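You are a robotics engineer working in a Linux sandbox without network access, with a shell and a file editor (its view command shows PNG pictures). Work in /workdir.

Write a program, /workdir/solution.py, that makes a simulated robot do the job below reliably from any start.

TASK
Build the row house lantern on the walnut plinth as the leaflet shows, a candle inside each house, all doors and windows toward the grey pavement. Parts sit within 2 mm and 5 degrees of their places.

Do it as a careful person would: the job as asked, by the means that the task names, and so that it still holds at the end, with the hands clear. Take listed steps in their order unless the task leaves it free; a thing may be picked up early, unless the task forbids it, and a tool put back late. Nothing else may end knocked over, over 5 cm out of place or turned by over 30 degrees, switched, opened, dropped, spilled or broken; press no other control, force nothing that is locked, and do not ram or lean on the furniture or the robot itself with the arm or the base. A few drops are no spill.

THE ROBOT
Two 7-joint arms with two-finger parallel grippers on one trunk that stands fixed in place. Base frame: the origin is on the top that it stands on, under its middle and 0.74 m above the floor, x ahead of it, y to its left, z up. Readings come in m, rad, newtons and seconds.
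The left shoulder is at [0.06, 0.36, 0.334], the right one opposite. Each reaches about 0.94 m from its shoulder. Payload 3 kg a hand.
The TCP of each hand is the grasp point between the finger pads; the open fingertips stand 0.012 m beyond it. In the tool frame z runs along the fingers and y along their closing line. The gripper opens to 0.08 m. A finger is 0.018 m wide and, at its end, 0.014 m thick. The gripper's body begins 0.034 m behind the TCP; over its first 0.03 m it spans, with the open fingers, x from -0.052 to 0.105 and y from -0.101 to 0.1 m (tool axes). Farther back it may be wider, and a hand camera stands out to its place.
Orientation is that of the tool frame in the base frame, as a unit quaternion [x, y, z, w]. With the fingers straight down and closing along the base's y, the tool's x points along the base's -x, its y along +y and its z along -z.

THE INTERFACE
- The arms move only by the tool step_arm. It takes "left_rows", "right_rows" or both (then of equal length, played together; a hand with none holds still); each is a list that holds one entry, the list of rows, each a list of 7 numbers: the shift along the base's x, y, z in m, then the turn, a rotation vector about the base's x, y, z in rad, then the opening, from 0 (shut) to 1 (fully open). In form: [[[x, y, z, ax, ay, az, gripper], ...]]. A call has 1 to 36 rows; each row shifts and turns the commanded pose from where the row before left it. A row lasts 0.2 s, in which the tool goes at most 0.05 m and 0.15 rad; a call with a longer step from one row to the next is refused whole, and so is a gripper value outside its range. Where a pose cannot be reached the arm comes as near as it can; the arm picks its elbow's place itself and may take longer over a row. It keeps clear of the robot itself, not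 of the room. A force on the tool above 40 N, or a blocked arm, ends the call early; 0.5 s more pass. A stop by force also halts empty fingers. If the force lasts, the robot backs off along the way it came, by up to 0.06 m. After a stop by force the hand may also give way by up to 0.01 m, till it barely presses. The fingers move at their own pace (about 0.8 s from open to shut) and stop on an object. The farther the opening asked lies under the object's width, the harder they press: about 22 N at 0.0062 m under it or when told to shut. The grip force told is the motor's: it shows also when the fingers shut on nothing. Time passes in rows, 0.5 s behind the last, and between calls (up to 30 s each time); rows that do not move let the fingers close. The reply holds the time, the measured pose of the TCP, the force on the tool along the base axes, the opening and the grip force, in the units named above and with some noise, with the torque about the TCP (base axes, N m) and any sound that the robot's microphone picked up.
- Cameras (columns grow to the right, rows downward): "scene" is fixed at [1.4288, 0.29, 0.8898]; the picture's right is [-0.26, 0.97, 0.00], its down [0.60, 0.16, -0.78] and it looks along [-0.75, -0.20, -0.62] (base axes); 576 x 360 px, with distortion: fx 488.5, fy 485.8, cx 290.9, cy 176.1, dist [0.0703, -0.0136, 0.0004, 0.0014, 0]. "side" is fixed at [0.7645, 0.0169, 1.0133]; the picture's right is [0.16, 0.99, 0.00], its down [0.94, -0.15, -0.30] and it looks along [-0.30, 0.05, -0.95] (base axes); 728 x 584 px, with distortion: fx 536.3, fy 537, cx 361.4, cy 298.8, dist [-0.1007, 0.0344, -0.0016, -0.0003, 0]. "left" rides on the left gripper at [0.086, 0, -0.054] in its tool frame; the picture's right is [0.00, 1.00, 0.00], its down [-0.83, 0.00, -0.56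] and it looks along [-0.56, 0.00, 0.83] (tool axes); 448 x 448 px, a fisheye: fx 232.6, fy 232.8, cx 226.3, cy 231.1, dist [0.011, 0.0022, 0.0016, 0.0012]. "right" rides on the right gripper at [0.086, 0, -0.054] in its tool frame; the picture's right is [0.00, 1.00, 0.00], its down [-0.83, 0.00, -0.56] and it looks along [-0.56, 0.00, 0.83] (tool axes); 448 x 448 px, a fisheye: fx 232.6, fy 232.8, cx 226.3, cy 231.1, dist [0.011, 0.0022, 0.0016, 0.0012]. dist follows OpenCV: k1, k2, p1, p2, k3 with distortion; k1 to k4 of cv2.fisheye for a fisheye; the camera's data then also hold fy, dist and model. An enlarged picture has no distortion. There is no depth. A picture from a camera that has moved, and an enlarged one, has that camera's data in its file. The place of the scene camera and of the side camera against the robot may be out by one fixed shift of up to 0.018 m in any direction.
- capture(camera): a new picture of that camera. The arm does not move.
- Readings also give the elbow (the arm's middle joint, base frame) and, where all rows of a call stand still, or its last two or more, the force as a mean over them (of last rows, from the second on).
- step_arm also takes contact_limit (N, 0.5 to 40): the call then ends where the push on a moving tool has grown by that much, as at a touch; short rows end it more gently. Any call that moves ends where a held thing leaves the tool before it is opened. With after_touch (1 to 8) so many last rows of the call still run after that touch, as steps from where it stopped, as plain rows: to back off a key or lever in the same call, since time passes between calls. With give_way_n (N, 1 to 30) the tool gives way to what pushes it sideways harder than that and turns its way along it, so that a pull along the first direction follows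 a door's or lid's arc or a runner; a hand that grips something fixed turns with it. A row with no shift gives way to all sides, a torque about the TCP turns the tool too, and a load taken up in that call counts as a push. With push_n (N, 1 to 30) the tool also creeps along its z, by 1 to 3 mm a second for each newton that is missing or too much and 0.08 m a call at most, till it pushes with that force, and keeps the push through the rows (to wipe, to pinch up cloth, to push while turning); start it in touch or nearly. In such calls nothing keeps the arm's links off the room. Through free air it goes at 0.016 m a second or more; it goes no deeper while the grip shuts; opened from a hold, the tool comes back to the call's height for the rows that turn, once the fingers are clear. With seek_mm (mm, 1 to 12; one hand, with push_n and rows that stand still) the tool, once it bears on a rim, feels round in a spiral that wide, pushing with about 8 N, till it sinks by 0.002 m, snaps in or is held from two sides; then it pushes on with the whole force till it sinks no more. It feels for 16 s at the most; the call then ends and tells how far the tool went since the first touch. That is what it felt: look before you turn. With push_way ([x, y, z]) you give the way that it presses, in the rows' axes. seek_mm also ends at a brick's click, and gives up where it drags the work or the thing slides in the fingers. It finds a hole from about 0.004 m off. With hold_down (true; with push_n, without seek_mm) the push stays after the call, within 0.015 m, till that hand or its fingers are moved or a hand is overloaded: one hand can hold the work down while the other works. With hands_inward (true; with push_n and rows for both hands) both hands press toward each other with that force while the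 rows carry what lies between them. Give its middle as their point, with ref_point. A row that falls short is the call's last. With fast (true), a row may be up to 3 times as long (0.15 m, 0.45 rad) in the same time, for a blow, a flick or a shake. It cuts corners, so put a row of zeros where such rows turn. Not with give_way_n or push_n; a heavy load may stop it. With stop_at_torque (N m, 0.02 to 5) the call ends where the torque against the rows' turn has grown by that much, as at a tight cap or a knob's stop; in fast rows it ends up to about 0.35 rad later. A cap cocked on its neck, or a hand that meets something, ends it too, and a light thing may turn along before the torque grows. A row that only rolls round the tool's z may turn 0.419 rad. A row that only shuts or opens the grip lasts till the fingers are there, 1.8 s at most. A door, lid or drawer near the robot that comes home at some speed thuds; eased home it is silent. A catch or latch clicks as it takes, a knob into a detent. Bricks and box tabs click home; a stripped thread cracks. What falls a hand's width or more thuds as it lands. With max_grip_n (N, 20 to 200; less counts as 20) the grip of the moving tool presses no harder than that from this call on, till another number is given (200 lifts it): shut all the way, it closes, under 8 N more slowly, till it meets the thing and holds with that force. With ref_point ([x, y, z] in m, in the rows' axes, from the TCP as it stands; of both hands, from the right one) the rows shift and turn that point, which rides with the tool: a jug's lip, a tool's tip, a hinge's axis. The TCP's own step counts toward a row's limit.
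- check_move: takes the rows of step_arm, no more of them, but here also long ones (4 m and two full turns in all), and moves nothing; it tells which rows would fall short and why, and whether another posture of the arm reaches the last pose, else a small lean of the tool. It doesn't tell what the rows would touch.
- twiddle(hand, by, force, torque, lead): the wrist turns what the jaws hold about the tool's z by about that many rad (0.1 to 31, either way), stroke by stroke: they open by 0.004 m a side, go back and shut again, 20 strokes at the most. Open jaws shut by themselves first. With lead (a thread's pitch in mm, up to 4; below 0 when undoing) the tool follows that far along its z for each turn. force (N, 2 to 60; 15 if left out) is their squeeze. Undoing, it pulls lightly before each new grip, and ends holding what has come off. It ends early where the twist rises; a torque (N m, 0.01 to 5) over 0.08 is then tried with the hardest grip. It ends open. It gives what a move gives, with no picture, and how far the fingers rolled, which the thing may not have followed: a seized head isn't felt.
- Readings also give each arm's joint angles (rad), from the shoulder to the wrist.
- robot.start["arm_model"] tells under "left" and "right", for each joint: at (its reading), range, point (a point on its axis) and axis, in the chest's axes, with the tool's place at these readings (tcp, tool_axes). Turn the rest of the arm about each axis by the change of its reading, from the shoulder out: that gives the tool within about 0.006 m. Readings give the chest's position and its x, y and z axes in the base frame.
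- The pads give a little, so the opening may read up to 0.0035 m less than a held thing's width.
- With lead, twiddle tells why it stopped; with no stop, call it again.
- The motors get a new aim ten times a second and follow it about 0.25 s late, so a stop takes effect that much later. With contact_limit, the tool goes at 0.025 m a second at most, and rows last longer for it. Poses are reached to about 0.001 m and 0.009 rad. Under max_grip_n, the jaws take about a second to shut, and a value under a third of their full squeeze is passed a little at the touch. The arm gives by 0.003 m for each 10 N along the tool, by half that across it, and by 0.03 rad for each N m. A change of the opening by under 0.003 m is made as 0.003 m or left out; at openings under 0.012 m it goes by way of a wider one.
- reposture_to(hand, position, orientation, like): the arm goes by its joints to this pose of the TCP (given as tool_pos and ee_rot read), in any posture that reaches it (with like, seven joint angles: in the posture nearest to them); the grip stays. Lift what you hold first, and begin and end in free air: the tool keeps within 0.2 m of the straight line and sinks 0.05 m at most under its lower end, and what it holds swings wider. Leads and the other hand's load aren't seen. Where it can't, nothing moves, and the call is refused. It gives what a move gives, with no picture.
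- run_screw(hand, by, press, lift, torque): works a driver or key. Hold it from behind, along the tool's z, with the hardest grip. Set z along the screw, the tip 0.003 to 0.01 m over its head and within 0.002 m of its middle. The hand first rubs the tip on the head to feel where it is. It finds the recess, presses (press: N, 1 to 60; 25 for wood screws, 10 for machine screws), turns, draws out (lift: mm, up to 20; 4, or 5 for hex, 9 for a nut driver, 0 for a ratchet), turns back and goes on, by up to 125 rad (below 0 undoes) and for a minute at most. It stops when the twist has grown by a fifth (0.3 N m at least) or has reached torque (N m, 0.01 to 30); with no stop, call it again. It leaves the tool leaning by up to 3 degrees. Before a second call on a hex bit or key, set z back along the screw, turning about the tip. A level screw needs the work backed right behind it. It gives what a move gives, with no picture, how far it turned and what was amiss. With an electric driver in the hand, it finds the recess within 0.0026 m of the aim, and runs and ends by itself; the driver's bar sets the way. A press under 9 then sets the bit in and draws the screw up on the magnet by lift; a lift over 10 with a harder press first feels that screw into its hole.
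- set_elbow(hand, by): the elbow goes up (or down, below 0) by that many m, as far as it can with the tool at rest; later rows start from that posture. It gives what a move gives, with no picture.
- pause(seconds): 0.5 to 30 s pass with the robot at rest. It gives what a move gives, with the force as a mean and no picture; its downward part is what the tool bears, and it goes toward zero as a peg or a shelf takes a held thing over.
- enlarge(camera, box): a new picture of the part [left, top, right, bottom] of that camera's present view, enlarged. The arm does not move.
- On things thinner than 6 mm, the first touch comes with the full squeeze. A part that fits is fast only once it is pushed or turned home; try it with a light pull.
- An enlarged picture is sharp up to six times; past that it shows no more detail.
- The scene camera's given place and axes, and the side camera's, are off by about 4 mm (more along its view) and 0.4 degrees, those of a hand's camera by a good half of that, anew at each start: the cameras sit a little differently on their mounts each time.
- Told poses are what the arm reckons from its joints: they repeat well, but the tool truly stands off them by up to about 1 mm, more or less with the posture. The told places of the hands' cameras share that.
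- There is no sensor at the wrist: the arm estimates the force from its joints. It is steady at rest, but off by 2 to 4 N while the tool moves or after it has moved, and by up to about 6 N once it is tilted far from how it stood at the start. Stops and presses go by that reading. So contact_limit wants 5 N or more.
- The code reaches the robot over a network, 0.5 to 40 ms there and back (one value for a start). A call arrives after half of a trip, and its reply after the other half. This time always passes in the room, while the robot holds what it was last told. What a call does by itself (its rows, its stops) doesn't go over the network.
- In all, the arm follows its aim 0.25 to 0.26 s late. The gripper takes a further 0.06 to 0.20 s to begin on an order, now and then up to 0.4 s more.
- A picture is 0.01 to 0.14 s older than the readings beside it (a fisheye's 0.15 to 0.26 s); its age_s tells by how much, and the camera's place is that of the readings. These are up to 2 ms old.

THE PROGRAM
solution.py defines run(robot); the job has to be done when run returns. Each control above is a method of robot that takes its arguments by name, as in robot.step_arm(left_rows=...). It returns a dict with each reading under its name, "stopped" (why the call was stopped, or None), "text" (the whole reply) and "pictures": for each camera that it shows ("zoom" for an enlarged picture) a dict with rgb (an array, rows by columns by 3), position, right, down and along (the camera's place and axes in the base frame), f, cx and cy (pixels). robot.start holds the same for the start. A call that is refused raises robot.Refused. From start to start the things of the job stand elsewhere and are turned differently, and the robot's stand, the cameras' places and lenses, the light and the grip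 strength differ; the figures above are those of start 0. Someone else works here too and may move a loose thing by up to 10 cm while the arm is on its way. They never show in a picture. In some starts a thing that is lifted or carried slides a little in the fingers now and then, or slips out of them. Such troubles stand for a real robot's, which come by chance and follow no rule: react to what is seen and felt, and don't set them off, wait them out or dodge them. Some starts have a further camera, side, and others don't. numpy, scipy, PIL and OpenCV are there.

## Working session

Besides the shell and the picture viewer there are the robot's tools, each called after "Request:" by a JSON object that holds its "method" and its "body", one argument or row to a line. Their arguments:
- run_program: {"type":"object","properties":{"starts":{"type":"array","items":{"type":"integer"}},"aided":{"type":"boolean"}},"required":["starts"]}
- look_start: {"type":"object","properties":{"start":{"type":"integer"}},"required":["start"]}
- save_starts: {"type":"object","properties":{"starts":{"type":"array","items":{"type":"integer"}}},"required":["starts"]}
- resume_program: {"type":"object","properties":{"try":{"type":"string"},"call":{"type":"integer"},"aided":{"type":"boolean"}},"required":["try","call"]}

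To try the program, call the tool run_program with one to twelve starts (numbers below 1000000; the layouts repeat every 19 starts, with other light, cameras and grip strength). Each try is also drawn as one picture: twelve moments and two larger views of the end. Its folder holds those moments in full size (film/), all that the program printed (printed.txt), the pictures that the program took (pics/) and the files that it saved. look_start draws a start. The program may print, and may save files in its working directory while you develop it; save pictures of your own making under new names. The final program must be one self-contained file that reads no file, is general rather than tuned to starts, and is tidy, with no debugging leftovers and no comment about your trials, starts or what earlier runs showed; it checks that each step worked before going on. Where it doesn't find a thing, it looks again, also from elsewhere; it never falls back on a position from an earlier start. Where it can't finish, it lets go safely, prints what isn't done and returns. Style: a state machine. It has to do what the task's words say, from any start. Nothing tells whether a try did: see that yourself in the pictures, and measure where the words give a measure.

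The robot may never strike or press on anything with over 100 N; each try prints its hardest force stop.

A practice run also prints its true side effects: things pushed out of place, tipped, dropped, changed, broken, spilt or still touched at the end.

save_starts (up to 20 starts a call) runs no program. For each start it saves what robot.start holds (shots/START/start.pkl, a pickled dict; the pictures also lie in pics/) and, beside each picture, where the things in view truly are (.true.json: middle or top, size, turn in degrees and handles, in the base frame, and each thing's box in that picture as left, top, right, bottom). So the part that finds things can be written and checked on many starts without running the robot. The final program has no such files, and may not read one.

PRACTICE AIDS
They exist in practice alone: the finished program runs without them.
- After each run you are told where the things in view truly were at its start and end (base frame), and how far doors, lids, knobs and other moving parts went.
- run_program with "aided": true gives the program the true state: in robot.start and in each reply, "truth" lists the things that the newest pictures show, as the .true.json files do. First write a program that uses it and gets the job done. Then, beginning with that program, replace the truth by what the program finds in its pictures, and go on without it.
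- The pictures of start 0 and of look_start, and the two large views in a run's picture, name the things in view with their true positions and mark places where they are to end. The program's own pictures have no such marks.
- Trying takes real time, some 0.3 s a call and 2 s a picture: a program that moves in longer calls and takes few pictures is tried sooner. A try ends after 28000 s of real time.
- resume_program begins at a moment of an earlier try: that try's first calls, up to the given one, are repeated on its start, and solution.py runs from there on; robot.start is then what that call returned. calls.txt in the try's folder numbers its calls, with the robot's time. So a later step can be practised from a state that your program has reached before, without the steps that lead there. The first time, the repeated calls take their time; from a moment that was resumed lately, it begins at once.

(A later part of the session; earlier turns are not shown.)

```bash
cd /workdir/dev; cat src/p0_head.py src/p1_mesh.py src/p2_kit.py
```

```text
"""Builds the row house lantern on its plinth.

The hand cameras find every thing by fitting a model of its edges and colours to
enlarged pictures.  A planner tests each grip against models of the arms and of all
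that stands on the table.  A state machine takes the parts in the leaflet's order:
locate, plan, grasp, carry, seat, verify.
"""
import heapq
import itertools
from collections import Counter
from dataclasses import dataclass, replace
from enum import Enum, auto
from functools import cached_property, lru_cache

import cv2
import numpy as np
from scipy.linalg import block_diag
from scipy.spatial.transform import Rotation

MM = 1e-3
DEG = np.pi / 180
X, Y, Z = np.eye(3)


# ---------------------------------------------------------------- poses

def turn(vector):
    """The rotation matrix of a rotation vector."""
    return cv2.Rodrigues(np.asarray(vector, float))[0]


def turn_between(start, end):
    """The rotation vector that takes one rotation matrix to another."""
    return Rotation.from_matrix(end @ start.T).as_rotvec()


def pose(position=(0, 0, 0), rotation=np.eye(3)):
    result = np.eye(4)
    result[:3, :3], result[:3, 3] = rotation, position
    return result


def inverse(frame):
    return pose(-frame[:3, :3].T @ frame[:3, 3], frame[:3, :3].T)


def carry(frame, points):
    """Points given in a frame, as seen from that frame's parent."""
    return points @ frame[:3, :3].T + frame[:3, 3]


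def shifted(frame, shift):
    return pose(frame[:3, 3] + shift, frame[:3, :3])


def nudged(frame, step, pivot):
    """A frame shifted by step[:3] and turned by step[3:] about a pivot."""
    rotation = turn(step[3:])
    return pose(pivot + step[:3] + rotation @ (frame[:3, 3] - pivot), rotation @ frame[:3, :3])


def heading(frame):
    return np.arctan2(frame[1, 0] - frame[0, 1], frame[0, 0] + frame[1, 1])


def level(azimuth):
    return np.array([np.cos(azimuth), np.sin(azimuth), 0])


def levelled(frame):
    return pose(frame[:3, 3], turn(heading(frame) * Z))


def lean(frame):
    """The angle between a frame's z and the vertical."""
    return np.arccos(np.clip(frame[2, 2], -1, 1))


def wrapped(angle):
    return (angle + np.pi) % (2 * np.pi) - np.pi


def length(vectors):
    return np.linalg.norm(vectors, axis=-1)


def unit(vectors):
    return vectors / (length(vectors)[..., None] + 1e-15)


def dots(first, second):
    return np.einsum('...i,...i', first, second)
# ---------------------------------------------------------------- shapes

def loft(rings, paints):
    """A solid through anticlockwise rings (mm), closed at both ends.

    paints names the colour of each band between two rings, or of all; '-' is no set colour.
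    """
    rings = np.array(rings, float) * MM
    paints = paints.split()
    return rings, paints * (len(rings) - 1) if len(paints) == 1 else paints


def boxy(profile, paints, x=0.0, y=0.0):
    """A loft of rectangles, each given as half width, half depth and height."""
    return loft([[(x + i * a, y + j * b, z) for i, j in ((1, -1), (1, 1), (-1, 1), (-1, -1))]
                 for a, b, z in profile], paints)


def block(xs, ys, zs, paint='-'):
    a, b = np.ptp(xs) / 2, np.ptp(ys) / 2
    return boxy([(0, 0, zs[0]), (a, b, zs[0]), (a, b, zs[1]), (0, 0, zs[1])], paint, np.mean(xs), np.mean(ys))


def circle(radius, sides):
    angles = np.arange(sides) * 2 * np.pi / sides
    return 2 * radius / (1 + np.cos(np.pi / sides)) * np.stack([np.cos(angles), np.sin(angles)], 1)


def lathed(profile, paints, x=0.0, y=0.0, sides=24):
    """A loft of circles, each given as radius and height."""
    return loft([[(x + a, y + b, z) for a, b in circle(r, sides)] for r, z in profile], paints)


def patch(outline, paint):
    """A flat patch of paint that shows on the side from which its outline runs anticlockwise."""
    middle = [np.mean(outline, 0)] * len(outline)
    return loft([middle, outline, middle], '- ' + paint)


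def prisms_of(rings):
    """Upright prisms that enclose a loft: centre, half sizes and the radius of the corners."""
    for lower, upper in zip(rings, rings[1:]):
        rise = upper[:, 2].min() - lower[:, 2].max()
        if rise < 1 * MM:
            continue
        steps = 1 + int(np.abs(upper - lower)[:, :2].max() / (7 * MM))
        for step in range(steps):
            points = np.concatenate([lower + (upper - lower) * (step + k) / steps for k in (0, 1)])
            half = np.ptp(points, axis=0) / 2
            yield [*(points.min(0) + half), *half, half[:2].min() if len(lower) > 4 else 0]


class Shape:
    """The faces, edges, colours and bulk of a thing.  Its origin is the middle of its foot."""

    def __init__(self, lofts, spacing=2 * MM, bulk=None):
        self.lofts, quads, paints, edges = lofts, [], [], []
        for rings, bands in lofts:
            sides = rings.shape[1]
            after = np.roll(rings, -1, axis=1)
            quads.append(np.stack([rings[:-1], after[:-1], after[1:], rings[1:]], 2).reshape(-1, 4, 3))
            face = len(paints) + np.arange(len(bands) * sides).reshape(-1, sides)
            paints += [paint for paint in bands for _ in range(sides)]
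            for i, j in itertools.product(range(len(bands)), range(sides)):
                edges.append((rings[i, j], rings[i + 1, j], face[i, j], face[i, j - 1]))
                if i:
                    edges.append((rings[i, j], after[i, j], face[i, j], face[i - 1, j]))
        self.quads = np.concatenate(quads)
        self.paints = np.array(paints)
        areas = np.cross(self.quads[:, 2] - self.quads[:, 0], self.quads[:, 3] - self.quads[:, 1]) / 2
        self.normals, self.areas = unit(areas), length(areas)
        self.vertices = np.unique(self.quads.reshape(-1, 3).round(6), axis=0)
        self.prisms = np.array([prism for rings, _ in bulk or lofts for prism in prisms_of(rings)])
        low, high = (self.prisms[:, :3] - self.prisms[:, 3:6]).min(0), (self.prisms[:, :3] + self.prisms[:, 3:6]).max(0)
        self.centre, self.half = (high + low) / 2, (high - low) / 2
        self.radius = length(self.half)
        self.sample_edges(edges, spacing)
        self.sample_faces(2 * spacing)
        self.hull = np.concatenate([self.edge_points, self.skin])

    def sample_edges(self, edges, spacing):
        starts, ends, first, second = (np.array(column) for column in zip(*edges))
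        bend = dots(self.normals[first], self.normals[second])
        spans = length(ends - starts)
        counts = ((bend < 0.9999) & (spans > 0.7 * MM)) * np.maximum(1, np.round(spans / spacing)).astype(int)
        edge = np.repeat(np.arange(len(counts)), counts)
        share = (np.concatenate([np.arange(n) for n in counts]) + 0.5) / counts[edge]
        self.edge_points = starts[edge] + share[:, None] * (ends - starts)[edge]
        self.edge_ways = unit(ends - starts)[edge]
        self.edge_spans = spans[edge] / counts[edge]
        self.edge_faces = np.stack([first, second], 1)[edge]
        self.edge_creased = (bend < np.cos(40 * DEG))[edge]

    def sample_faces(self, spacing):
        count = int(self.areas.sum() / spacing ** 2)
        steps = np.arange(count) + 0.5
        self.skin_faces = np.searchsorted(np.cumsum(self.areas), steps / count * self.areas.sum())
        u, v = (0.1 + 0.8 * (steps * ratio % 1)[:, None] for ratio in (0.7548777, 0.5698403))
        a, b, c, d = self.quads[self.skin_faces].transpose(1, 0, 2)
        self.skin = (a + u * (b - a)) * (1 - v) + (d + u * (c - d)) * v

    def facing(self, eye):
        return dots(self.normals, eye - self.quads[:, 0]) > 1e-9

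    def hides(self, eye, points):
        """Which points lie behind one of the faces, as seen from an eye."""
        front = self.facing(eye)
        corners, normals, rays = self.quads[front] - eye, self.normals[front], points - eye
        behind = rays @ normals.T < dots(normals, corners[:, 0]) - 0.05 * MM
        for fence in np.cross(corners, np.roll(corners, -1, axis=1)).transpose(1, 2, 0):
            behind &= rays @ fence <= 1e-16
        return behind.any(1)

    def edges_seen(self, eye):
        """The edge samples that show from an eye, as outline or as crease."""
        fronts = self.facing(eye)[self.edge_faces].sum(1)
        index = np.flatnonzero((fronts == 1) | (fronts == 2) & self.edge_creased)
        return index[~self.hides(eye, self.edge_points[index])]

    def skin_seen(self, eye):
        """The painted samples that show from an eye, and how squarely they face it."""
        slant = dots(self.normals[self.skin_faces], unit(eye - self.skin))
        index = np.flatnonzero((slant > 0.15) & (self.paints[self.skin_faces] != '-'))
        index = index[~self.hides(eye, self.skin[index])]
        return index, slant[index]

    def crossed(self, eye, points):
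        """Which lines of sight from an eye pass through the bulk on the way to their points."""
        rays = (points - eye)[:, None] + 1e-12
        centres, halves = self.prisms[:, :3] - eye, self.prisms[:, 3:6] - 0.5 * MM
        first, second = (centres - halves) / rays, (centres + halves) / rays
        enter, leave = np.minimum(first, second).max(2), np.maximum(first, second).min(2)
        return ((enter < leave) & (enter < 1) & (leave > 0)).any(1)

    def distance(self, points):
        """How far points lie outside the bulk; negative inside."""
        corner = self.prisms[:, 6]
        beyond = np.abs(points[:, None] - self.prisms[:, :3]) - self.prisms[:, 3:6]
        x, y, z = beyond[..., 0] + corner, beyond[..., 1] + corner, beyond[..., 2]
        flat = np.hypot(np.maximum(x, 0), np.maximum(y, 0)) + np.minimum(np.maximum(x, y), 0) - corner
        return (np.hypot(np.maximum(flat, 0), np.maximum(z, 0)) + np.minimum(np.maximum(flat, z), 0)).min(1)
# ---------------------------------------------------------------- the kit (sizes in mm)

WIDTH, DEPTH = 28, 26
GROUND_HEIGHT, UPPER_HEIGHT = 42, 36
SLAB, PITCH, ROW, DISC = 16, 58.5, 5, 0.4
TREE_PEGS = ((-108, -15, SLAB), (108, -15, SLAB))
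FLAT_PEG, MANSARD_PEG = (12, 10, 14), (-8, 12, 27)
TRAY_FLOOR = 5


def facade(x, half, low, high, paint, out=0.3):
    corners = ((-half, low), (half, low), (half, high), (-half, high))
    return patch([(x + a, -DEPTH - out, z) for a, z in corners], paint)


def window(x, half, low, high):
    return [facade(x, half, low + 1, high - 0.5, '-', 0.2),
            facade(x, half + 1.7, low - 2, low + 0.3, 'white', 0.6),
            facade(x, half + 1.7, high, high + 3, 'white', 0.5)]


def peg(x, y, z):
    return lathed([(0, z), (4, z), (4, z + 7.8), (2.8, z + 9), (0, z + 9)], 'pale', x, y, 16)


def storey(paint, height, front):
    top = height + 5
    return Shape([boxy([(24, 22, 0), (WIDTH, DEPTH, 0), (WIDTH, DEPTH, height), (23.1, 21.1, height),
                  (23.1, 21.1, top - 1.3), (21.8, 19.8, top), (19.3, 17.3, top), (19.3, 17.3, height - 4),
                  (24, 22, height - 4), (24, 22, 0)],
                 f'{paint} {paint} {paint} pale pale pale - - -')] + front)


def ground_floor(paint):
    door = [facade(-13.3, 8, 0.5, 34, 'white'), facade(-13.3, 6, 1, 31, '-', 0.5)]
    return storey(paint, GROUND_HEIGHT, door + window(10.6, 8.2, 14, 33))


def upper_floor(paint):
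    return storey(paint, UPPER_HEIGHT, window(-12, 5.4, 9, 28) + window(12, 5.4, 9, 28))


def roof(profile, paint):
    return boxy([(0, 0, 8), (24, 22, 8), (24, 22, 0), (WIDTH, DEPTH, 0)] + profile,
                '- - ' + f'{paint} ' * (len(profile) + 1))


def gable_roof():
    return Shape([roof([(WIDTH, DEPTH, 9), (0.2, DEPTH, 35), (0, 0, 35)], 'navy'),
                  patch([(x, -DEPTH - 0.4, 16.4 + z) for x, z in circle(5, 16)], 'white')])


def flat_roof():
    return Shape([roof([(WIDTH, DEPTH, 14), (0, 0, 14)], 'white'), peg(*FLAT_PEG),
                  block((-WIDTH, WIDTH), (-DEPTH, -20), (14, 20), 'white')])


def mansard_roof():
    return Shape([roof([(WIDTH, DEPTH, 9), (19.2, DEPTH, 27), (0, 0, 27)], 'slate'), peg(*MANSARD_PEG),
                  facade(-9, 4.2, 10, 21, 'white', 1), facade(9, 4.2, 10, 21, 'white', 1)])


def candle():
    return Shape([lathed([(0, 0), (17.5, 0), (17.5, 16.6), (0, 16.6)], 'white'),
                  lathed([(0, 17), (1.5, 17), (4, 22), (0.8, 31.5), (0, 31.5)], 'yellow', sides=12)])


def chimney_pot():
    return Shape([lathed([(4.5, 0), (7, 0), (7, 18), (8, 18), (8, 22), (4.5, 22), (4.5, 0)],
                         'clay clay clay clay clay -', sides=20)], 1.5 * MM)


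def tree():
    return Shape([lathed([(0, 0), (12, 0), (12, 14), (4, 14), (4, 26), (6.5, 26), (13, 33), (13, 48), (3, 64), (0, 64)],
                         '- - - - green green green green green', sides=20)])


def wedge(x, i, j):
    """One of the four corners of the socket at x."""
    def ring(inset, z):
        a, b, leg = 23.1 - inset, 21.1 - inset, 18 - 3.4 * inset
        return [(x + i * u, ROW + j * v, z) for u, v in ((a, b), (a - leg, b), (a, b - leg))][::i * j]
    rings = [ring(0, SLAB), ring(0, SLAB + 3.8), ring(1.2, SLAB + 5)]
    return loft([[np.mean(rings[0], 0)] * 3, *rings, [np.mean(rings[-1], 0)] * 3], 'pale')


def plinth():
    rounding = [(1.4, 0), (0.3, 0.5), (0, 1.6), (0, SLAB - 1.6), (0.3, SLAB - 0.5), (1.4, SLAB)]
    lofts = [boxy([(0, 0, 0), *((125 - inset, 45 - inset, z) for inset, z in rounding), (0, 0, SLAB)], 'walnut'),
             block((-87.3, 87.3), (-42.2, -25.2), (SLAB, SLAB + 1.3), 'grey')]
    for x in (-PITCH, 0, PITCH):
        lofts.append(patch([(x + a, ROW + b, SLAB + DISC) for a, b in circle(17.5, 24)], 'yellow'))
        lofts += [wedge(x, i, j) for i in (-1, 1) for j in (-1, 1)]
    return Shape(lofts + [peg(*where) for where in TREE_PEGS], 3 * MM)


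def tray():
    """The outside of a tray, and its floor and rims as its bulk."""
    a, b, height = 126, 123, 12
    rims = [block((-a - 1, a + 1), side * np.array([b - 8, b + 1]), (0, height)) for side in (-1, 1)]
    rims += [block(side * np.array([a - 8, a + 1]), (-b - 1, b + 1), (0, height)) for side in (-1, 1)]
    return Shape([block((-a, a), (-b, b), (0, height - 1), 'wood')], 8 * MM,
                 rims + [block((-a, a), (-b, b), (0, TRAY_FLOOR))])


def leaflet():
    """The leaflet's face with its dark view from above, and the board with its stand as its bulk."""
    sheet, panel = (patch([(xs[i], y, zs[j]) for i, j in ((0, 0), (1, 0), (1, 1), (0, 1))], paint)
                    for xs, y, zs, paint in (((-211, 211), 0, (0, 305), 'white'), ((11, 191), -0.5, (13, 77), '-')))
    return Shape([sheet, panel], 10 * MM, [block((-213, 213), (-1, 40), (0, 308)), block((-213, 213), (0, 130), (0, 120))])


def holds(height, shifts=(), heights=(), across=None):
    """Where the pads may lie, the best first: closing axis (y is 1), shift along the face, height."""
    along = [(0, height)] + [(0, z) for z in heights] + [(s * x, height) for x in shifts for s in (-1, 1)]
    crosswise = [] if across is None else [(0, x, z - height + across) for x, z in along]
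    return [(1, x, z) for x, z in along] + crosswise


class Kind:
    """A sort of thing.

    paint is the colour that picks it out, pads says where it may be held, a spun one is round,
    and pitch is its turn about its x as it stands.
    """

    def __init__(self, name, shape, paint, pads=(), spun=False, width=2 * DEPTH, pitch=0):
        self.name, self.shape, self.paint, self.pads, self.spun = name, shape, paint, pads, spun
        self.widths, self.stand = (2 * WIDTH * MM, width * MM), turn(pitch * DEG * X)


COLOURS = ('red', 'teal', 'yellow')
GROUND = {paint: Kind(f'{paint} ground floor', ground_floor(paint), paint, holds(33, (11, 19), (37, 22, 10), 33))
          for paint in COLOURS}
UPPER = {paint: Kind(f'{paint} upper floor', upper_floor(paint), paint, holds(27, (11, 19), (31, 18, 10), 27))
         for paint in COLOURS}
GABLE = Kind('gable roof', gable_roof(), 'navy', holds(15, (9,), (18, 21), 12))
FLAT = Kind('flat roof', flat_roof(), 'white', holds(12.5, (11, 19), (15, 17.5, 7), 12.5))
MANSARD = Kind('mansard roof', mansard_roof(), 'slate', holds(17, (10,), (20, 23), 12))
CANDLE = Kind('candle', candle(), 'white', holds(17, (), (19.5, 8)), True, 35)
CHIMNEY = Kind('chimney pot', chimney_pot(), 'clay', holds(17, (3.5, 5.5, 7), (21, 13, 6)), True, 16)
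TREE = Kind('tree', tree(), 'green', holds(42, (4,), (47, 36)), True, 26)
PLINTH = Kind('plinth', plinth(), 'walnut')
TRAY = Kind('tray', tray(), 'wood')
LEAFLET = Kind('leaflet', leaflet(), 'white', pitch=-30)
```

```bash
cd /workdir/dev; cat src/p3_world.py src/p4_arm.py
```

```text
# ---------------------------------------------------------------- things and the room that they take

@dataclass(eq=False)
class Thing:
    """A shape at a pose in the base frame."""
    shape: Shape
    frame: np.ndarray
    kind: Kind = None

    @property
    def centre(self):
        return carry(self.frame, self.shape.centre)

    def at(self, frame):
        return Thing(self.shape, frame, self.kind)

    def distance(self, points, reach):
        """How far points lie from the thing, or the reach where they lie farther."""
        local = carry(inverse(self.frame), points)
        result = np.zeros(len(points)) + reach
        near = (np.abs(local - self.shape.centre) - self.shape.half).max(1) < reach
        if near.any():
            result[near] = np.minimum(result[near], self.shape.distance(local[near]))
        return result

    def hides(self, eye, points):
        rays, towards = unit(points - eye), self.centre - eye
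        result = length(towards - (rays @ towards)[:, None] * rays) < self.shape.radius
        if result.any():
            back = inverse(self.frame)
            result[result] = self.shape.crossed(carry(back, eye), carry(back, points[result]))
        return result


def clearance(things, points, radii=0.0, reach=20 * MM):
    """The least room between balls and things, up to a reach."""
    radii = np.zeros(len(points)) + radii
    low, high = (points - radii[:, None]).min(0), (points + radii[:, None]).max(0)
    for thing in things:
        span = np.abs(thing.frame[:3, :3]) @ thing.shape.half + reach
        if (thing.centre + span > low).all() and (thing.centre - span < high).all():
            reach = min(reach, (thing.distance(points, radii + reach) - radii).min())
    return reach


def fixture(lofts, x=0.0, y=0.0):
    return Thing(Shape(lofts, 1.0), pose((x, y, 0)))


def column(profile, x=0.0):
    return lathed([(0, profile[0][1]), *profile, (0, profile[-1][1])], '-', x)


TABLE = fixture([block((-1500, 1500), (-1500, 1500), (-200, 0))])
MAST = fixture([column([(52, 0), (52, 64), (32, 64), (32, 113), (18, 113), (18, 900)]),
                block((-74, 77), (-30, 30), (92, 114)), column([(41, 92), (41, 130)], -74)])
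PEDESTAL = column([(105, 0), (105, 140), (76, 140), (76, 260), (90, 260), (90, 760)])

FINGER = Shape([loft([[(x * a, y, z) for x, y in ((1, 0), (1, thick), (-1, thick), (-1, 0))] for a, thick, z in (
    (0, 0, -34), (10.5, 26, -34), (10.5, 26, -24), (9, 14, 1), (9, 14, 12), (0, 0, 12))], '-')], 2.5 * MM)
PALM = Shape([boxy([(0, 0, -125), (32, 102, -125), (32, 102, -85), (20, 102, -45), (18, 100, -34), (0, 0, -34)], '-'),
              block((-52, -28), (-16, 16), (-80, -43)), block((-30, 30), (-88, 88), (-160, -125))], 6 * MM)
CAMERA_BODY = Shape([block((78, 112), (-16, 16), (-80, -46)), block((30, 90), (-10, 10), (-100, -70))], 5 * MM)
HAND_CORNERS = np.concatenate([PALM.vertices, CAMERA_BODY.vertices])
PAD_CENTRE, WIDE_OPEN = 3.25 * MM, 80 * MM


def finger_frames(gap):
    return [pose(side * gap / 2 * Y, turn(Z * np.pi * (side < 0))) for side in (1, -1)]


def hand_points(gap):
    """Points on the hand's surface in the tool frame; those of the fingers come first."""
    return np.concatenate([carry(frame, FINGER.hull) for frame in finger_frames(gap)] + [PALM.hull, CAMERA_BODY.hull])


def hand_turn(azimuth, tilt=0.0):
    """Fingers down and camera toward an azimuth; a tilt about the closing line raises the camera."""
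    return turn(azimuth * Z) @ np.diag([1.0, -1, -1]) @ turn(tilt * Y)


def hand_azimuth(frame):
    return np.arctan2(frame[0, 1], -frame[1, 1])
# ---------------------------------------------------------------- the arms

ROW_SHIFT, ROW_TURN, ROWS_PER_CALL = 45 * MM, 0.14, 36
JOINT_MARGIN, ELBOW_BEND, WRIST_BEND, LEAST_AGILITY = 0.1, 0.62, -0.25, 0.011
WRIST_OFFSET, WRIST_HEIGHT = 0.088, 0.21
TOUCH, EASY_BEARING = 7, 60 * DEG
CRUISE_ROOM, LINK_ROOM, LEAST_ROOM = 15 * MM, 8 * MM, 0.8 * MM
LOOSE, UNSEEN, SAFE_HEIGHT = 0.07, 0.29, 0.42
CLIMBS = np.array([0, 0.03, 0.06, 0.1, 0.16, 0.24, 0.32])
WRIST = ((0.1, 0.058), (0.13, 0.06), (0.17, 0.052), (0.205, 0.055), (0.24, 0.055))
FOREARM = ((0, -0.01, 0.06), (0, 0.075, 0.058), (0.07, 0.085, 0.045), (0.14, 0.065, 0.048),
           (0.21, 0.02, 0.07), (0.3, 0, 0.075))


class Halted(Exception):
    """A move did not get where it was sent."""


@dataclass
class Way:
    """The tool's poses up to a place above the end, those of the descent, and the arm's last posture."""
    lead: list
    descent: list
    posture: np.ndarray

    @property
    def poses(self):
        return self.lead + self.descent


def eased(steps):
    """Shares of a way that begin and end slowly, none of them longer than one of so many steps."""
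    count = int(np.ceil(steps)) + 2
    speeds = np.minimum(1, (np.minimum(np.arange(count), np.arange(count)[::-1]) + 0.7) / 2)
    return np.cumsum(speeds) / speeds.sum()


def glide(start, end, swing=None, about=None, shift=ROW_SHIFT):
    """The tool's poses, row by row, from start to end.

    swing is its turn about the vertical; with about, it keeps to an arc round that point.
    """
    if swing is None:
        swing = wrapped(hand_azimuth(end) - hand_azimuth(start))
    rest = Rotation.from_matrix((turn(swing * Z) @ start[:3, :3]).T @ end[:3, :3]).as_rotvec()
    first, last = start[:3, 3], end[:3, 3]
    span = length(last - first)
    if about is not None:
        near, far = (complex(*(point - about)[:2]) for point in (first, last))
        spiral = np.log(far / near)
        span = np.hypot(abs(spiral) * max(abs(near), abs(far)), last[2] - first[2])
    poses, steps = [], max(span / shift, (abs(swing) + length(rest)) / ROW_TURN)
    for share in eased(steps) if steps > 1e-3 else []:
        position = first + share * (last - first)
        if about is not None:
            point = near * np.exp(share * spiral)
            position[:2] = about[0] + point.real, about[1] + point.imag
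        poses.append(pose(position, turn(share * swing * Z) @ start[:3, :3] @ turn(share * rest)))
    return poses


def raised(tool, rise):
    """A pose of the tool that is so much higher, along the plane of the pads."""
    way = Z - tool[2, 1] * tool[:3, 1]
    return shifted(tool, rise * way / way[2])


def bulk_points(gap, load):
    """Some points on the hand and on what it holds, in the tool frame."""
    hand = hand_points(gap)[::3]
    return hand if load is None else np.concatenate([hand, carry(load.frame, load.shape.hull[::4])])


def sweeps_clear(things, poses, points, room):
    """Whether points on the tool keep some room from things in each of the poses."""
    return not poses or clearance(things, np.concatenate([carry(frame, points) for frame in poses]), reach=room) >= room


class Arm:
    """One arm: its readings, a model of its joints and links, and its moves."""

    def __init__(self, robot, name):
        self.robot, self.name = robot, name
        model = robot.start['arm_model'][name]
        chest = pose(robot.start['chest position'], np.array(robot.start['chest axes']).T)
        self.zero, self.limits = np.array(model['at']), np.array(model['range'])
        self.limits[[3, 5], 0] = ELBOW_BEND - JOINT_MARGIN, WRIST_BEND - JOINT_MARGIN
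        self.pivots = carry(chest, np.array(model['point']))
        self.axes = unit(np.array(model['axis'])) @ chest[:3, :3].T
        self.home = chest @ pose(model['tcp'], np.array(model['tool_axes']).T)
        self.twists = np.zeros((7, 4, 4))
        self.twists[:, :3, :3] = np.cross(np.eye(3), self.axes[:, None])
        self.twists[:, :3, 3] = np.cross(self.pivots, self.axes)
        self.base = self.pivots[0] * (1, 1, 0)
        self.pedestal = fixture([PEDESTAL], *self.base[:2])
        self.span = length(self.chain(np.eye(7)[3] * ELBOW_BEND)[1][5] - self.pivots[1])
        self.read(robot.start)
        self.order = min(self.gap, WIDE_OPEN)
        self.load = None

    def read(self, reply):
        rotation = Rotation.from_quat(reply[self.name + '_ee_rot']).as_matrix()
        self.tool = pose(reply[self.name + '_tool_pos'], rotation)
        self.joints = np.array(reply[self.name + '_joint angles'])
        self.gap = reply[self.name + '_finger_gap']
        self.force = np.array(reply[self.name + '_contact_force'])
        return reply['stopped'] if 'stopped' in reply else None

    # -- the model

    def chain(self, joints):
        """The tool's pose and the joints' pivots and axes in a posture."""
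        angles = (joints - self.zero)[:, None, None]
        frames = np.eye(4) + np.sin(angles) * self.twists + (1 - np.cos(angles)) * self.twists @ self.twists
        for i in range(1, 7):
            frames[i] = frames[i - 1] @ frames[i]
        pivots = (frames[:, :3, :3] @ self.pivots[..., None])[..., 0] + frames[:, :3, 3]
        return frames[6] @ self.home, pivots, (frames[:, :3, :3] @ self.axes[..., None])[..., 0]

    def follow(self, joints, poses):
        """The postures that the arm takes along poses, or None where it would near a limit or a singular posture.

        The margin to the limits grows along the way, as the forecast gets less sure.
        """
        first, postures, agilities = joints, [], []
        for target in poses:
            margin = min(JOINT_MARGIN, 0.015 + 0.003 * len(postures))
            low = np.minimum(self.limits[:, 0] + margin, first - 0.02)
            high = np.maximum(self.limits[:, 1] - margin, first + 0.02)
            before = joints
            for share in (0.5, 1, 1):
                tool, pivots, axes = self.chain(joints)
                error = np.append(target[:3, 3] - tool[:3, 3], cv2.Rodrigues(target[:3, :3] @ tool[:3, :3].T)[0])
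                effect = np.hstack([np.cross(axes, tool[:3, 3] - pivots), axes])
                joints = joints + effect @ np.linalg.solve(effect.T @ effect + 1e-7 * np.eye(6), share * error)
            agilities.append(abs(np.linalg.det(effect.T @ effect)) ** 0.5)
            if (joints < low).any() or (joints > high).any() or np.abs(joints - before).max() > 0.45:
                return None
            if agilities[-1] < min(LEAST_AGILITY, 0.8 * agilities[0]):
                return None
            postures.append(joints)
        return postures

    def links(self, joints):
        """Balls that enclose the links from the shoulder's housing to the flange: centres and radii."""
        tool, pivots, axes = self.chain(joints)
        shoulder, elbow, wrist, back, side = *pivots[[1, 3, 5]], -tool[:3, 2], np.sign(self.base[1])
        inward, upward = -side * axes[5], np.sign(axes[4] @ (elbow - wrist)) * axes[4]
        balls = [(shoulder + 0.095 * side * axes[1] - 0.035 * Z, 0.04), (shoulder + 0.45 * (pivots[2] - shoulder), 0.055),
                 (elbow, 0.11)]
        balls += [(tool[:3, 3] + along * back, radius) for along, radius in WRIST]
        balls += [(wrist + along * upward + aside * inward, radius) for along, aside, radius in FOREARM]
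        return tuple(np.array(column) for column in zip(*balls))

    def links_clear(self, postures, things, room):
        if not postures:
            return True
        centres, radii = (np.concatenate(column) for column in zip(*map(self.links, postures)))
        return clearance([thing for thing in things if thing is not self.pedestal], centres, radii) >= room

    def route(self, joints, start, end, things, gap, load=None, ceiling=LOOSE, leeway=0.0):
        """A free way up, across above a ceiling and down, or None.  With leeway it may pass closer to things."""
        hand, laden = bulk_points(gap, None), bulk_points(gap, load)
        hand_room, link_room = LEAST_ROOM - leeway, LINK_ROOM - 2 * leeway
        swing = wrapped(hand_azimuth(end) - hand_azimuth(start))
        base = ceiling + CRUISE_ROOM - min(carry(frame, laden)[:, 2].min() - frame[2, 3] for frame in (start, end))
        heights = np.unique(np.maximum(base + CLIMBS, min(start[2, 3], end[2, 3])))
        for swing in (swing, swing - 2 * np.pi * np.sign(swing)):
            for height in heights:
                first, last = (raised(frame, max(0, height - frame[2, 3])) for frame in (start, end))
                up, across, down = glide(start, first), glide(first, last, swing, self.base), glide(last, end)
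                if not sweeps_clear(things, across, laden, CRUISE_ROOM):
                    continue
                postures = self.follow(joints, up + across + down)
                if postures is None or not self.links_clear(postures[-1:], things, link_room):
                    break
                if not sweeps_clear(things, down, hand, hand_room):
                    return None
                if self.links_clear(postures[:len(up)], things, 0) and self.links_clear(postures[len(up):], things, link_room):
                    return Way(up + across, down, postures[-1] if postures else joints)
        return None

    def reaches(self, tool):
        """Whether the wrist can come near enough to a pose of the tool."""
        x, y, z = carry(inverse(tool), self.pivots[1])
        return np.hypot(np.hypot(x, y) - WRIST_OFFSET, z + WRIST_HEIGHT) < self.span

    def bearing(self, point):
        return np.arctan2(*(point[:2] - self.base[:2])[::-1])

    def postures(self, point):
        """The azimuths and elbow swings from which a point may be worked at, the plainest first."""
        azimuth = np.clip(self.bearing(point), -EASY_BEARING, EASY_BEARING)
        return [(azimuth, swing * DEG * np.sign(self.base[1])) for swing in (0, 50, 90, -50)]

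    def easy_posture(self, azimuth, swing=0.0):
        """A high posture that points toward an azimuth and has the elbow swung to one side."""
        hand, joints = np.sign(self.axes[0, 2]), np.array([0, 0.27, 0, 1.55, 0, np.pi - 1.82, 0])
        upright = self.chain(joints)[0]
        for _ in range(round(abs(swing) / 0.1)):
            joints = self.follow(joints + 0.1 * np.sign(swing) * hand * np.array([1, 0, -1, 0, 0, 0, 0]), [upright])[0]
        return joints + azimuth * hand * np.eye(7)[0]

    # -- the moves

    def rows(self, poses):
        return [[*(after[:3, 3] - before[:3, 3]), *turn_between(before[:3, :3], after[:3, :3]), self.order / WIDE_OPEN]
                for before, after in zip([self.tool] + poses, poses)]

    def play(self, rows, **guards):
        """Plays rows; returns why they were stopped, or None."""
        for chunk in np.array_split(rows, -(-len(rows) // ROWS_PER_CALL)) if rows else ():
            stopped = self.read(self.robot.step_arm(**{self.name + '_rows': [chunk.tolist()]}, **guards))
            if stopped:
                return stopped
        return None

    def drive(self, poses):
        """Moves along poses, all the way."""
        stopped = self.play(self.rows(poses))
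        if stopped or poses and length(self.tool[:3, 3] - poses[-1][:3, 3]) > 8 * MM:
            raise Halted(stopped or 'the arm fell short')

    def feel_down(self, end, last_bit):
        """Feels its way down to a pose, slowly over the last bit; returns how far above it the tool stops."""
        for height, shift in ((last_bit, 10 * MM), (0, 2 * MM)):
            if self.play(self.rows(glide(self.tool, raised(end, height), shift=shift)), contact_limit=TOUCH):
                break
        return self.tool[2, 3] - end[2, 3]

    def trim(self, end):
        """Nudges the tool sideways until it stands exactly over a pose."""
        for near_enough in np.linspace(0.25, 0.5, 14) * MM:
            error = (end - self.tool)[:3, 3] * (1, 1, 0)
            if length(error) < near_enough or self.play(self.rows([shifted(self.tool, 0.6 * error)])):
                break

    def can_drive(self, poses):
        rows = self.rows(poses[::-1 - len(poses) // ROWS_PER_CALL][::-1])
        return not rows or 'would fall short' not in self.robot.check_move(**{self.name + '_rows': [rows]})['text']

    def grip(self, gap):
        self.order = min(gap, WIDE_OPEN)
        self.play([[0] * 6 + [self.order / WIDE_OPEN]])

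    def settle(self):
        self.read(self.robot.pause(seconds=0.5))

    def lift(self, rise):
        self.play(self.rows(glide(self.tool, raised(self.tool, rise))))

    def stand(self, azimuth, swing=0.0):
        """Rises clear of everything, swings away from the mast and goes into an easy posture."""
        outward, bearing = np.sign(self.base[1]), self.bearing(self.tool[:3, 3])
        first = outward * max(outward * bearing, -EASY_BEARING)
        if self.tool[2, 3] < SAFE_HEIGHT - 0.05 or first != bearing:
            self.lift(max(0, UNSEEN - self.tool[2, 3]))
            high = self.base + np.clip(length((self.tool[:3, 3] - self.base)[:2]), 0.45, 0.6) * level(first) + SAFE_HEIGHT * Z
            ways = [glide(self.tool, pose(high, turn(twist * Z) @ self.tool[:3, :3])) for twist in (0, 0.5, -0.5)]
            self.play(self.rows(next((way for way in ways if self.follow(self.joints, way)), ways[0])))
        for step in np.linspace(first, azimuth, 2 + int(abs(azimuth - first) / (75 * DEG)))[1:]:
            self.reposture(self.easy_posture(step, swing))

    def reposture(self, joints, tries=4):
        """Goes by the joints into a posture.  Where the robot finds no way, the tool is led a part of it."""
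        tool = self.chain(joints)[0]
        try:
            stopped = self.read(self.robot.reposture_to(
                hand=self.name, position=tool[:3, 3].tolist(), like=joints.tolist(),
                orientation=Rotation.from_matrix(tool[:3, :3]).as_quat().tolist()))
        except self.robot.Refused as refusal:
            if tries == 1:
                raise Halted(str(refusal))
            change = (joints - self.joints) / 4
            poses = [self.chain(self.joints + share * change)[0] for share in eased(np.abs(change).sum() / 0.06)]
            self.play(self.rows([shifted(frame, max(0, self.tool[2, 3] - frame[2, 3]) * Z) for frame in poses]))
            return self.reposture(joints, tries - 1)
        if stopped:
            raise Halted(stopped)
```

```bash
cd /workdir/dev; cat src/p5_see.py
```

```text
# ---------------------------------------------------------------- pictures

# Each paint as the logs of brightness, red over green and green over blue, in a light
# that makes the table TABLE_COLOUR: three means, then three spreads.
TABLE_COLOUR = np.array([176.0, 166.0, 136.0])
PAINTS = {
    'table': (5.05, 0.06, 0.19, 0.18, 0.018, 0.024),
    'floor': (4.8, 0.07, 0.13, 0.15, 0.02, 0.025),
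    'wood': (4.15, 0.35, 0.28, 0.4, 0.05, 0.05),
    'walnut': (3.95, 0.23, 0.23, 0.3, 0.05, 0.06),
    'white': (5.25, 0.0, 0.07, 0.3, 0.022, 0.033),
    'pale': (5.05, 0.12, 0.23, 0.25, 0.04, 0.05),
    'grey': (4.84, 0.0, 0.08, 0.15, 0.02, 0.03),
    'red': (4.1, 0.78, 0.25, 0.55, 0.18, 0.11),
    'teal': (4.25, -0.4, 0.08, 0.45, 0.14, 0.05),
    'yellow': (4.7, 0.22, 0.68, 0.4, 0.06, 0.16),
    'navy': (4.4, -0.09, -0.16, 0.3, 0.04, 0.06),
    'slate': (4.2, -0.03, 0.04, 0.45, 0.03, 0.04),
    'clay': (4.6, 0.53, 0.33, 0.35, 0.07, 0.06),
    'green': (4.3, -0.3, 0.53, 0.28, 0.08, 0.09),
}
BACKGROUND = ('table', 'wood', 'walnut', 'floor')
CAMERA_SLOPE = 34 * DEG


def sample(image, pixels):
    pixels = np.asarray(pixels, np.float32)
    return cv2.remap(image, pixels.reshape(len(pixels), -1, 2), None, cv2.INTER_LINEAR).reshape(
        pixels.shape[:-1] + image.shape[2:])


def camera_frame(data):
    axes = np.stack([data['right'], data['down'], data['along']], 1)
    return pose(data['position'], Rotation.from_matrix(axes).as_matrix())


class Picture:
    """An enlarged picture from a hand camera, with the maps that are worked out from it."""

    def __init__(self, camera, data):
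        self.camera, self.told, self.rgb = camera, camera_frame(data), data['rgb']
        self.focus, self.middle = data['f'], np.array([data['cx'], data['cy']]) - 0.5
        arm = camera.arm
        self.tool = arm.tool
        self.hand = [Thing(FINGER, arm.tool @ frame) for frame in finger_frames(arm.gap)] + [Thing(PALM, arm.tool)]
        self.load = [arm.load.at(arm.tool @ arm.load.frame)] if arm.load else []

    @property
    def frame(self):
        return self.told @ self.camera.error

    @property
    def eye(self):
        return self.frame[:3, 3]

    def project(self, points):
        """The pixels of points, and their depths."""
        local = carry(inverse(self.frame), points)
        depths = np.maximum(local[..., 2], MM)
        return local[..., :2] * (self.focus / depths)[..., None] + self.middle, depths

    def frames(self, points, border=4):
        pixels = self.project(points)[0]
        return ((pixels > border) & (pixels < np.array(self.rgb.shape[1::-1]) - 1 - border)).all(-1)

    def unhidden(self, points, covers):
        result, eye = np.ones(len(points), bool), self.eye
        for thing in self.hand + self.load + covers:
            result[result] = ~thing.hides(eye, points[result])
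        return result

    def shows(self, points, covers):
        result = self.frames(points)
        result[result] = self.unhidden(points[result], covers)
        return result

    def grain(self, point):
        """The size of a pixel at a point."""
        return self.project(point)[1] / self.focus

    @property
    def balanced(self):
        return cv2.GaussianBlur((self.rgb * self.camera.gains).astype(np.float32), (0, 0), 0.8)

    @cached_property
    def tone(self):
        return np.sqrt(self.balanced + 10)

    @cached_property
    def colours(self):
        red, green, blue = cv2.split(np.log(self.balanced + 8))
        return np.stack([(red + green + blue) / 3, red - green, green - blue])

    def likelihood(self, paint):
        mean, spread = np.float32(PAINTS[paint]).reshape(2, 3, 1, 1)
        return (1 + (((self.colours - mean) / spread) ** 2).sum(0) / 10) ** -6.5 / spread.prod()

    @cached_property
    def background(self):
        return 4 + sum(self.likelihood(paint) for paint in BACKGROUND)

    @lru_cache(24)
    def painted(self, paint):
        """For each pixel, the odds (0 to 1) that it shows a paint and not the background."""
        own = self.likelihood(paint)
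        return own / (self.background + own * (paint not in BACKGROUND))

    @cached_property
    def thin_edges(self):
        """At each edge pixel, a vector at twice the angle of the edge's normal."""
        across, down = (cv2.Sobel(self.tone, cv2.CV_32F, k, 1 - k) / 8 for k in (1, 0))
        xx, xy, yy = dots(across, across), dots(across, down), dots(down, down)
        angle, strength = np.arctan2(2 * xy, xx - yy), np.hypot(2 * xy, xx - yy)
        grid = np.indices(strength.shape)[::-1].transpose(1, 2, 0)
        step = np.stack([np.cos(angle / 2), np.sin(angle / 2)], -1)
        crest = (strength >= sample(strength, grid + step)) & (strength > sample(strength, grid - step))
        faint = max(0.1 ** 2, 10 * np.median(strength))
        weight = crest * strength / (strength + faint)
        return np.float32(np.stack([weight * np.cos(angle), weight * np.sin(angle)], -1))

    @lru_cache(24)
    def edges(self, grade):
        """The thin edges, spread over some pixels with their height kept; two grades double the spread."""
        blur = 2 ** (grade / 2)
        return cv2.GaussianBlur(self.thin_edges, (0, 0), blur) * np.float32(2.5 * blur)


class Camera:
    """A hand's camera.  error corrects its told place, gains its colours."""

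    def __init__(self, arm):
        data = arm.robot.start['pictures'][arm.name]
        self.arm, self.focus, self.middle = arm, data['f'], np.array([data['cx'], data['cy']])
        self.size = np.array(data['rgb'].shape[1::-1])
        self.mount = inverse(arm.tool) @ camera_frame(data)
        self.error, self.gains, self.calibrated = np.eye(4), None, False

    def viewpoint(self, target, azimuth, slope, distance):
        """The tool's pose that shows a target from an azimuth, at a slope off the vertical."""
        rotation = hand_turn(azimuth, CAMERA_SLOPE - slope)
        camera = pose(rotation=rotation) @ self.mount
        return pose(target - distance * camera[:3, 2] - camera[:3, 3], rotation)

    def enlarge(self, direction, half):
        """A picture round a direction (angles right and down from the axis), half as wide as that angle."""
        half = np.clip(half * self.focus, self.size[0] / 12, self.size[0] / 3)
        middle = np.clip(self.middle + np.array(direction) * self.focus, half + 30, self.size - half - 30)
        box = [int(corner) for corner in (*(middle - half), *(middle + half))]
        return Picture(self, self.arm.robot.enlarge(camera=self.arm.name, box=box)['pictures']['zoom'])

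    def picture_of(self, point, radius):
        local = carry(inverse(self.arm.tool @ self.mount), point)
        return self.enlarge(unit(local[:2]) * np.arctan2(length(local[:2]), local[2]), np.arctan2(radius, length(local)))

    def balance(self, pictures, points):
        """Sets the gains from points of the table's plane, most of which are bare table."""
        colours = np.concatenate([sample(picture.rgb, picture.project(points[picture.shows(points, [])])[0])
                                  for picture in pictures]).astype(float)
        red, _, blue = colours.T
        warm = colours[(red > blue * np.percentile(red / (blue + 1), 15))]
        ranked = warm[np.argsort(warm.sum(1))]
        self.gains = TABLE_COLOUR / np.median(ranked[len(ranked) // 2:], axis=0)


# ---------------------------------------------------------------- fitting shapes to pictures

@dataclass
class Outline:
    """The edge samples of a thing that a picture shows."""
    points: np.ndarray
    across: np.ndarray
    spans: np.ndarray
    normals: np.ndarray

    @classmethod
    def of(cls, thing, picture, shown, most=None):
        shape, frame = thing.shape, picture.frame
        index = shape.edges_seen(carry(inverse(thing.frame), frame[:3, 3]))
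        if most and len(index) > most:
            index = index[np.linspace(0, len(index) - 1, most).astype(int)]
        points = carry(thing.frame, shape.edge_points[index])
        keep = shown(points)
        index, points = index[keep], points[keep]
        across = np.cross(unit(points - frame[:3, 3]), shape.edge_ways[index] @ thing.frame[:3, :3].T)
        return cls(points, unit(across), shape.edge_spans[index] * length(across), across @ frame[:3, :2])

    def response(self, picture, blur, shifts):
        """How well each sample, at each shift, lies on an edge that runs its way: -1 to 1."""
        x, y = unit(self.normals).T
        edges = picture.edges(max(0, round(2 * np.log2(blur / picture.grain(self.points.mean(0))))))
        found = sample(edges, picture.project(self.points + shifts[:, None])[0])
        return np.clip(found[..., 0] * (x * x - y * y) + found[..., 1] * (2 * x * y), -1, 1)

    def offsets(self, picture, reach):
        """How far each sample lies from the edge near it, and the weight of that finding."""
        pixels, depths = picture.project(self.points)
        normals = unit(self.normals)
        grains = depths / picture.focus * length(self.across @ picture.frame[:3, :2])
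        reach = max(1.5, round(reach / grains.mean()))
        steps = np.arange(-reach - 1, reach + 1.1, 0.5)
        lines = pixels[:, None] + steps[:, None] * normals[:, None]
        profile = sum(sample(picture.tone, lines + side * normals[:, None, ::-1] * (-1, 1)) for side in (-2, 0, 2)) / 3
        slope = length(profile[:, 2:] - profile[:, :-2])
        before, middle, after = slope[:, :-2], slope[:, 1:-1], slope[:, 2:]
        merit = ((middle > before) & (middle >= after)) * np.sqrt(middle) * np.exp(-0.85 * (steps[2:-2] / reach) ** 2)
        best = np.arange(len(merit)), merit.argmax(1)
        before, middle, after = before[best], middle[best], after[best]
        found = steps[2:-2][best[1]] + 0.25 * (before - after) / np.minimum(before - 2 * middle + after, -1e-9)
        trust = (merit[best] > 0) * middle ** 2 / (middle ** 2 + 0.15 ** 2)
        offsets = np.where(trust > 0, found, 0) * grains
        outlying = 1 + (offsets / (0.4 * reach * grains)) ** 2
        return offsets, trust / outlying * self.spans / (2 * MM) / ((0.35 * MM) ** 2 + (0.5 * grains) ** 2)

    def leverage(self, pivot):
        """How a shift and a turn about a pivot move each sample across its edge."""
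        return np.hstack([self.across, np.cross(self.points - pivot, self.across)])


def paint_response(thing, picture, shown, shifts, most=80):
    """For each shift, how well the thing's faces show their paints (-1 to 1), or None."""
    index, slants = thing.shape.skin_seen(carry(inverse(thing.frame), picture.eye))
    index, slants = (array[::1 + len(index) // most] for array in (index, slants))
    points = carry(thing.frame, thing.shape.skin[index])
    keep = shown(points)
    points, slants, paints = points[keep], slants[keep], thing.shape.paints[thing.shape.skin_faces[index[keep]]]
    total = np.zeros(len(shifts))
    for paint in set(paints):
        pixels = picture.project(points[paints == paint] + shifts[:, None])[0]
        total += sample(2 * picture.painted(paint) - 1, pixels) @ slants[paints == paint]
    return total / (slants.sum() + 1e-9)


def unit_range(values):
    return values / (values.max() + 1e-9)


def matches(thing, frames, shifts, pictures, covers, blur, shy=0.0, apart=np.pi):
    """The thing at those of these poses and shifts that fit best, each in another place or turned apart.

    A shy search prefers the near.
    """
    def turns(start):
        return np.arccos(np.clip((np.tensordot(np.array(frames)[:, :3, :3], start[:3, :3]) - 1) / 2, -1, 1))

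    scores = -shy * len(pictures) * (unit_range(turns(thing.frame))[:, None] + unit_range(length(shifts)))
    for (i, frame), picture in itertools.product(enumerate(frames), pictures):
        def shown(points):
            return picture.unhidden(points, covers)
        outline = Outline.of(thing.at(frame), picture, shown, 140)
        if len(outline.points) > 10:
            scores[i] += outline.response(picture, blur, shifts) @ outline.spans / outline.spans.sum()
            scores[i] += 0.4 * paint_response(thing.at(frame), picture, shown, shifts)
    while True:
        i, j = np.unravel_index(scores.argmax(), scores.shape)
        yield thing.at(shifted(frames[i], shifts[j]))
        scores[np.ix_(turns(frames[i]) <= apart, length(shifts - shifts[j]) < 3.5 * blur)] = -np.inf


def sweep(*search):
    return next(matches(*search))


def slack(shift, rise, tip, spin, axes=np.eye(3)):
    """How firmly a pose is known beforehand, from its spreads along and about axes."""
    spreads = np.array([*np.broadcast_to(shift, 2), rise, *np.broadcast_to(tip, 2), spin])
    both = np.kron(np.eye(2), axes)
    return both @ np.diag(spreads ** -2.0) @ both.T


STANDING = slack(10 * MM, 0.01 * MM, 0.005 * DEG, 10 * DEG)
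CLOSE_UP = slack(2 * MM, 0.5 * MM, 0.02 * DEG, 2 * DEG)
TUMBLED = slack(10 * MM, 3 * MM, 6 * DEG, 10 * DEG)
LYING = slack(5 * MM, 0.5 * MM, 3 * DEG, 5 * DEG)
ON_TABLE = slack(10 * MM, 0.3 * MM, 0.05 * DEG, 10 * DEG)
STACKED = slack(5 * MM, 1 * MM, 0.05 * DEG, 5 * DEG)
MOUNTED = slack(2.5 * MM, 3.5 * MM, 0.2 * DEG, 0.2 * DEG)


def refine(thing, pictures, covers, firmness=STANDING, reaches=(1.5, 1.0, 0.7, 0.5)):
    """The thing, moved until its edges lie on those of the pictures."""
    moved = np.zeros(6)
    for reach in reaches:
        matrix, pull = firmness.copy(), -firmness @ moved
        for picture in pictures:
            outline = Outline.of(thing, picture, lambda points: picture.shows(points, covers))
            if len(outline.points) > 5:
                offsets, weights = outline.offsets(picture, reach * MM)
                leverage = outline.leverage(thing.centre)
                matrix += leverage.T * weights @ leverage
                pull += leverage.T * weights @ offsets
        step = np.linalg.solve(matrix, pull)
        moved += step
        thing = thing.at(nudged(thing.frame, step, thing.centre))
    return thing


@dataclass
class Fit:
    """How well pictures bear out a thing.

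    seen is the length of its edges in view, edges the share of them that is there, paint the
    share of its faces in the right colour, and evidence a sum that ranks rival readings.
    """
    thing: Thing
    seen: float = 0.0
    edges: float = 0.0
    paint: float = 0.0
    evidence: float = 0.0

    @classmethod
    def of(cls, thing, pictures, covers, blur=0.6 * MM):
        fit, still = cls(thing), np.zeros((1, 3))
        for picture in pictures:
            def shown(points):
                return picture.shows(points, covers)
            outline = Outline.of(thing, picture, shown)
            if len(outline.points) > 5:
                span = outline.spans.sum()
                fit.seen += span
                fit.edges += outline.response(picture, blur, still)[0] @ outline.spans
                fit.paint += span * (1 + paint_response(thing, picture, shown, still)[0]) / 2
        fit.evidence = fit.edges - 0.35 * fit.seen
        fit.edges, fit.paint = fit.edges / (fit.seen + 1e-9), fit.paint / (fit.seen + 1e-9)
        return fit


def adjust(camera, whole, parts, pictures, covers):
    """The parts of a whole, fitted to pictures from several sides.

    With them it corrects the camera's error, and each picture's place for the arm's error there.
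    """
    first, parts = 6 + 6 * len(parts), [part.at(part.frame) for part in parts]
    firmness = block_diag(MOUNTED, ON_TABLE, *[STACKED] * (len(parts) - 1), np.eye(3 * len(pictures)) / (0.5 * MM) ** 2)

    def take(step):
        camera.error = camera.error @ pose(step[:3], turn(step[3:6]))
        for part, own in zip(parts, step[6:first].reshape(-1, 6)):
            part.frame = nudged(part.frame, own, part.centre)
        for picture, own in zip(pictures, step[first:].reshape(-1, 3)):
            picture.told = shifted(picture.told, own)
        return step

    moved = take(np.append(np.zeros(first), [whole.centre - settle(whole, [picture], covers, 8 * MM).centre
                                             for picture in pictures]))
    for reach in (2.0, 1.5, 1.0, 0.7, 0.5, 0.5):
        matrix, pull = firmness.copy(), -firmness @ moved
        for (i, picture), (k, part) in itertools.product(enumerate(pictures), enumerate(parts)):
            outline = Outline.of(part, picture, lambda points: picture.shows(points, covers + parts[:k] + parts[k + 1:]))
            if len(outline.points) > 8:
                offsets, weights = outline.offsets(picture, reach * MM)
                leverage = np.zeros((len(offsets), len(moved)))
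                leverage[:, :6] = -outline.leverage(picture.eye) @ np.kron(np.eye(2), picture.frame[:3, :3])
                leverage[:, 6 + 6 * k:12 + 6 * k] = outline.leverage(part.centre)
                leverage[:, first + 3 * i:first + 3 * i + 3] = -outline.across
                matrix += 0.3 * leverage.T * weights @ leverage
                pull += 0.3 * leverage.T * weights @ offsets
        moved += take(np.linalg.solve(matrix, pull))
    return parts


def square(reach, count, first=X, second=Y):
    """Shifts on a grid, count of them to each side of the middle."""
    steps = np.linspace(-reach, reach, 2 * count + 1)
    return (steps[:, None, None] * first + steps[:, None] * second).reshape(-1, 3)


def turned(thing, angles, axis=Z):
    """The thing's pose, turned about its middle by each of the angles."""
    return [nudged(thing.frame, np.append(np.zeros(3), angle * axis), thing.centre) for angle in angles]


def is_round(thing):
    return thing.kind.spun and abs(thing.frame[2, 2]) > 0.9


def settle(thing, pictures, covers, reach, firmness=STANDING):
    """The thing at its best fit within a reach of where it is thought to be."""
    while reach > 1.5 * MM:
        step = reach / 6
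        angles = [0] if is_round(thing) else np.arange(-1, 2) * min(2 * step / thing.shape.radius, 8 * DEG)
        thing = sweep(thing, turned(thing, angles), square(reach, 6), pictures, covers, max(0.6 * step, 0.5 * MM), 0.04)
        reach = 1.3 * step
    return refine(thing, pictures, covers, firmness)


def settle_freely(thing, pictures, covers):
    """The thing at its best fit within some degrees and millimetres, every way."""
    cube = np.array(list(itertools.product((-1, 0, 1), repeat=3)))
    shifts = np.array(list(itertools.product(np.linspace(-1, 1, 5), repeat=3)))
    for play, reach in ((7 * DEG, 4 * MM), (3.5 * DEG, 2 * MM)):
        frames = [nudged(thing.frame, np.append(np.zeros(3), play * axis), thing.centre) for axis in cube]
        thing = sweep(thing, frames, reach * shifts, pictures, covers, 0.4 * reach, 0.02)
    return refine(thing, pictures, covers, TUMBLED, (2, 1.5, 1, 0.7, 0.5))


def settle_held(thing, picture):
    """The fit of a held thing, which may have slid between the pads or, less likely, swivelled."""
    ahead, closing, along = picture.tool[:3, :3].T
    picture.load = []

    def slid(frame, play):
        guess = sweep(thing.at(frame), [frame], square(15 * MM, 8, ahead, along), [picture], [], 1.2 * MM, 0.1)
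        frames = turned(guess, np.linspace(-1.3, 1.3, 5) * play, closing)
        return sweep(guess, frames, square(3 * MM, 8, ahead, along), [picture], [], 0.5 * MM, 0.02), play

    def rated(guess, play):
        firmness = slack(1 * MM, 1 * MM, (0.1 * DEG, play), 0.1 * DEG, picture.tool[:3, :3])
        fit = Fit.of(refine(guess, [picture], [], firmness), [picture], [], 0.3 * MM)
        oddness = play / (40 * DEG) + length(fit.thing.centre - thing.centre) / (150 * MM)
        return fit.seen * (fit.edges - 0.15 - oddness), fit.thing

    guesses = [(thing, 0.1 * DEG), slid(thing.frame, 0.3 * DEG)]
    guesses += [slid(frame, 3 * DEG) for frame in turned(thing, np.arange(-4, 5) * 7 * DEG, closing)]
    return Fit.of(max((rated(*guess) for guess in guesses), key=lambda pair: pair[0])[1], [picture], [])
```

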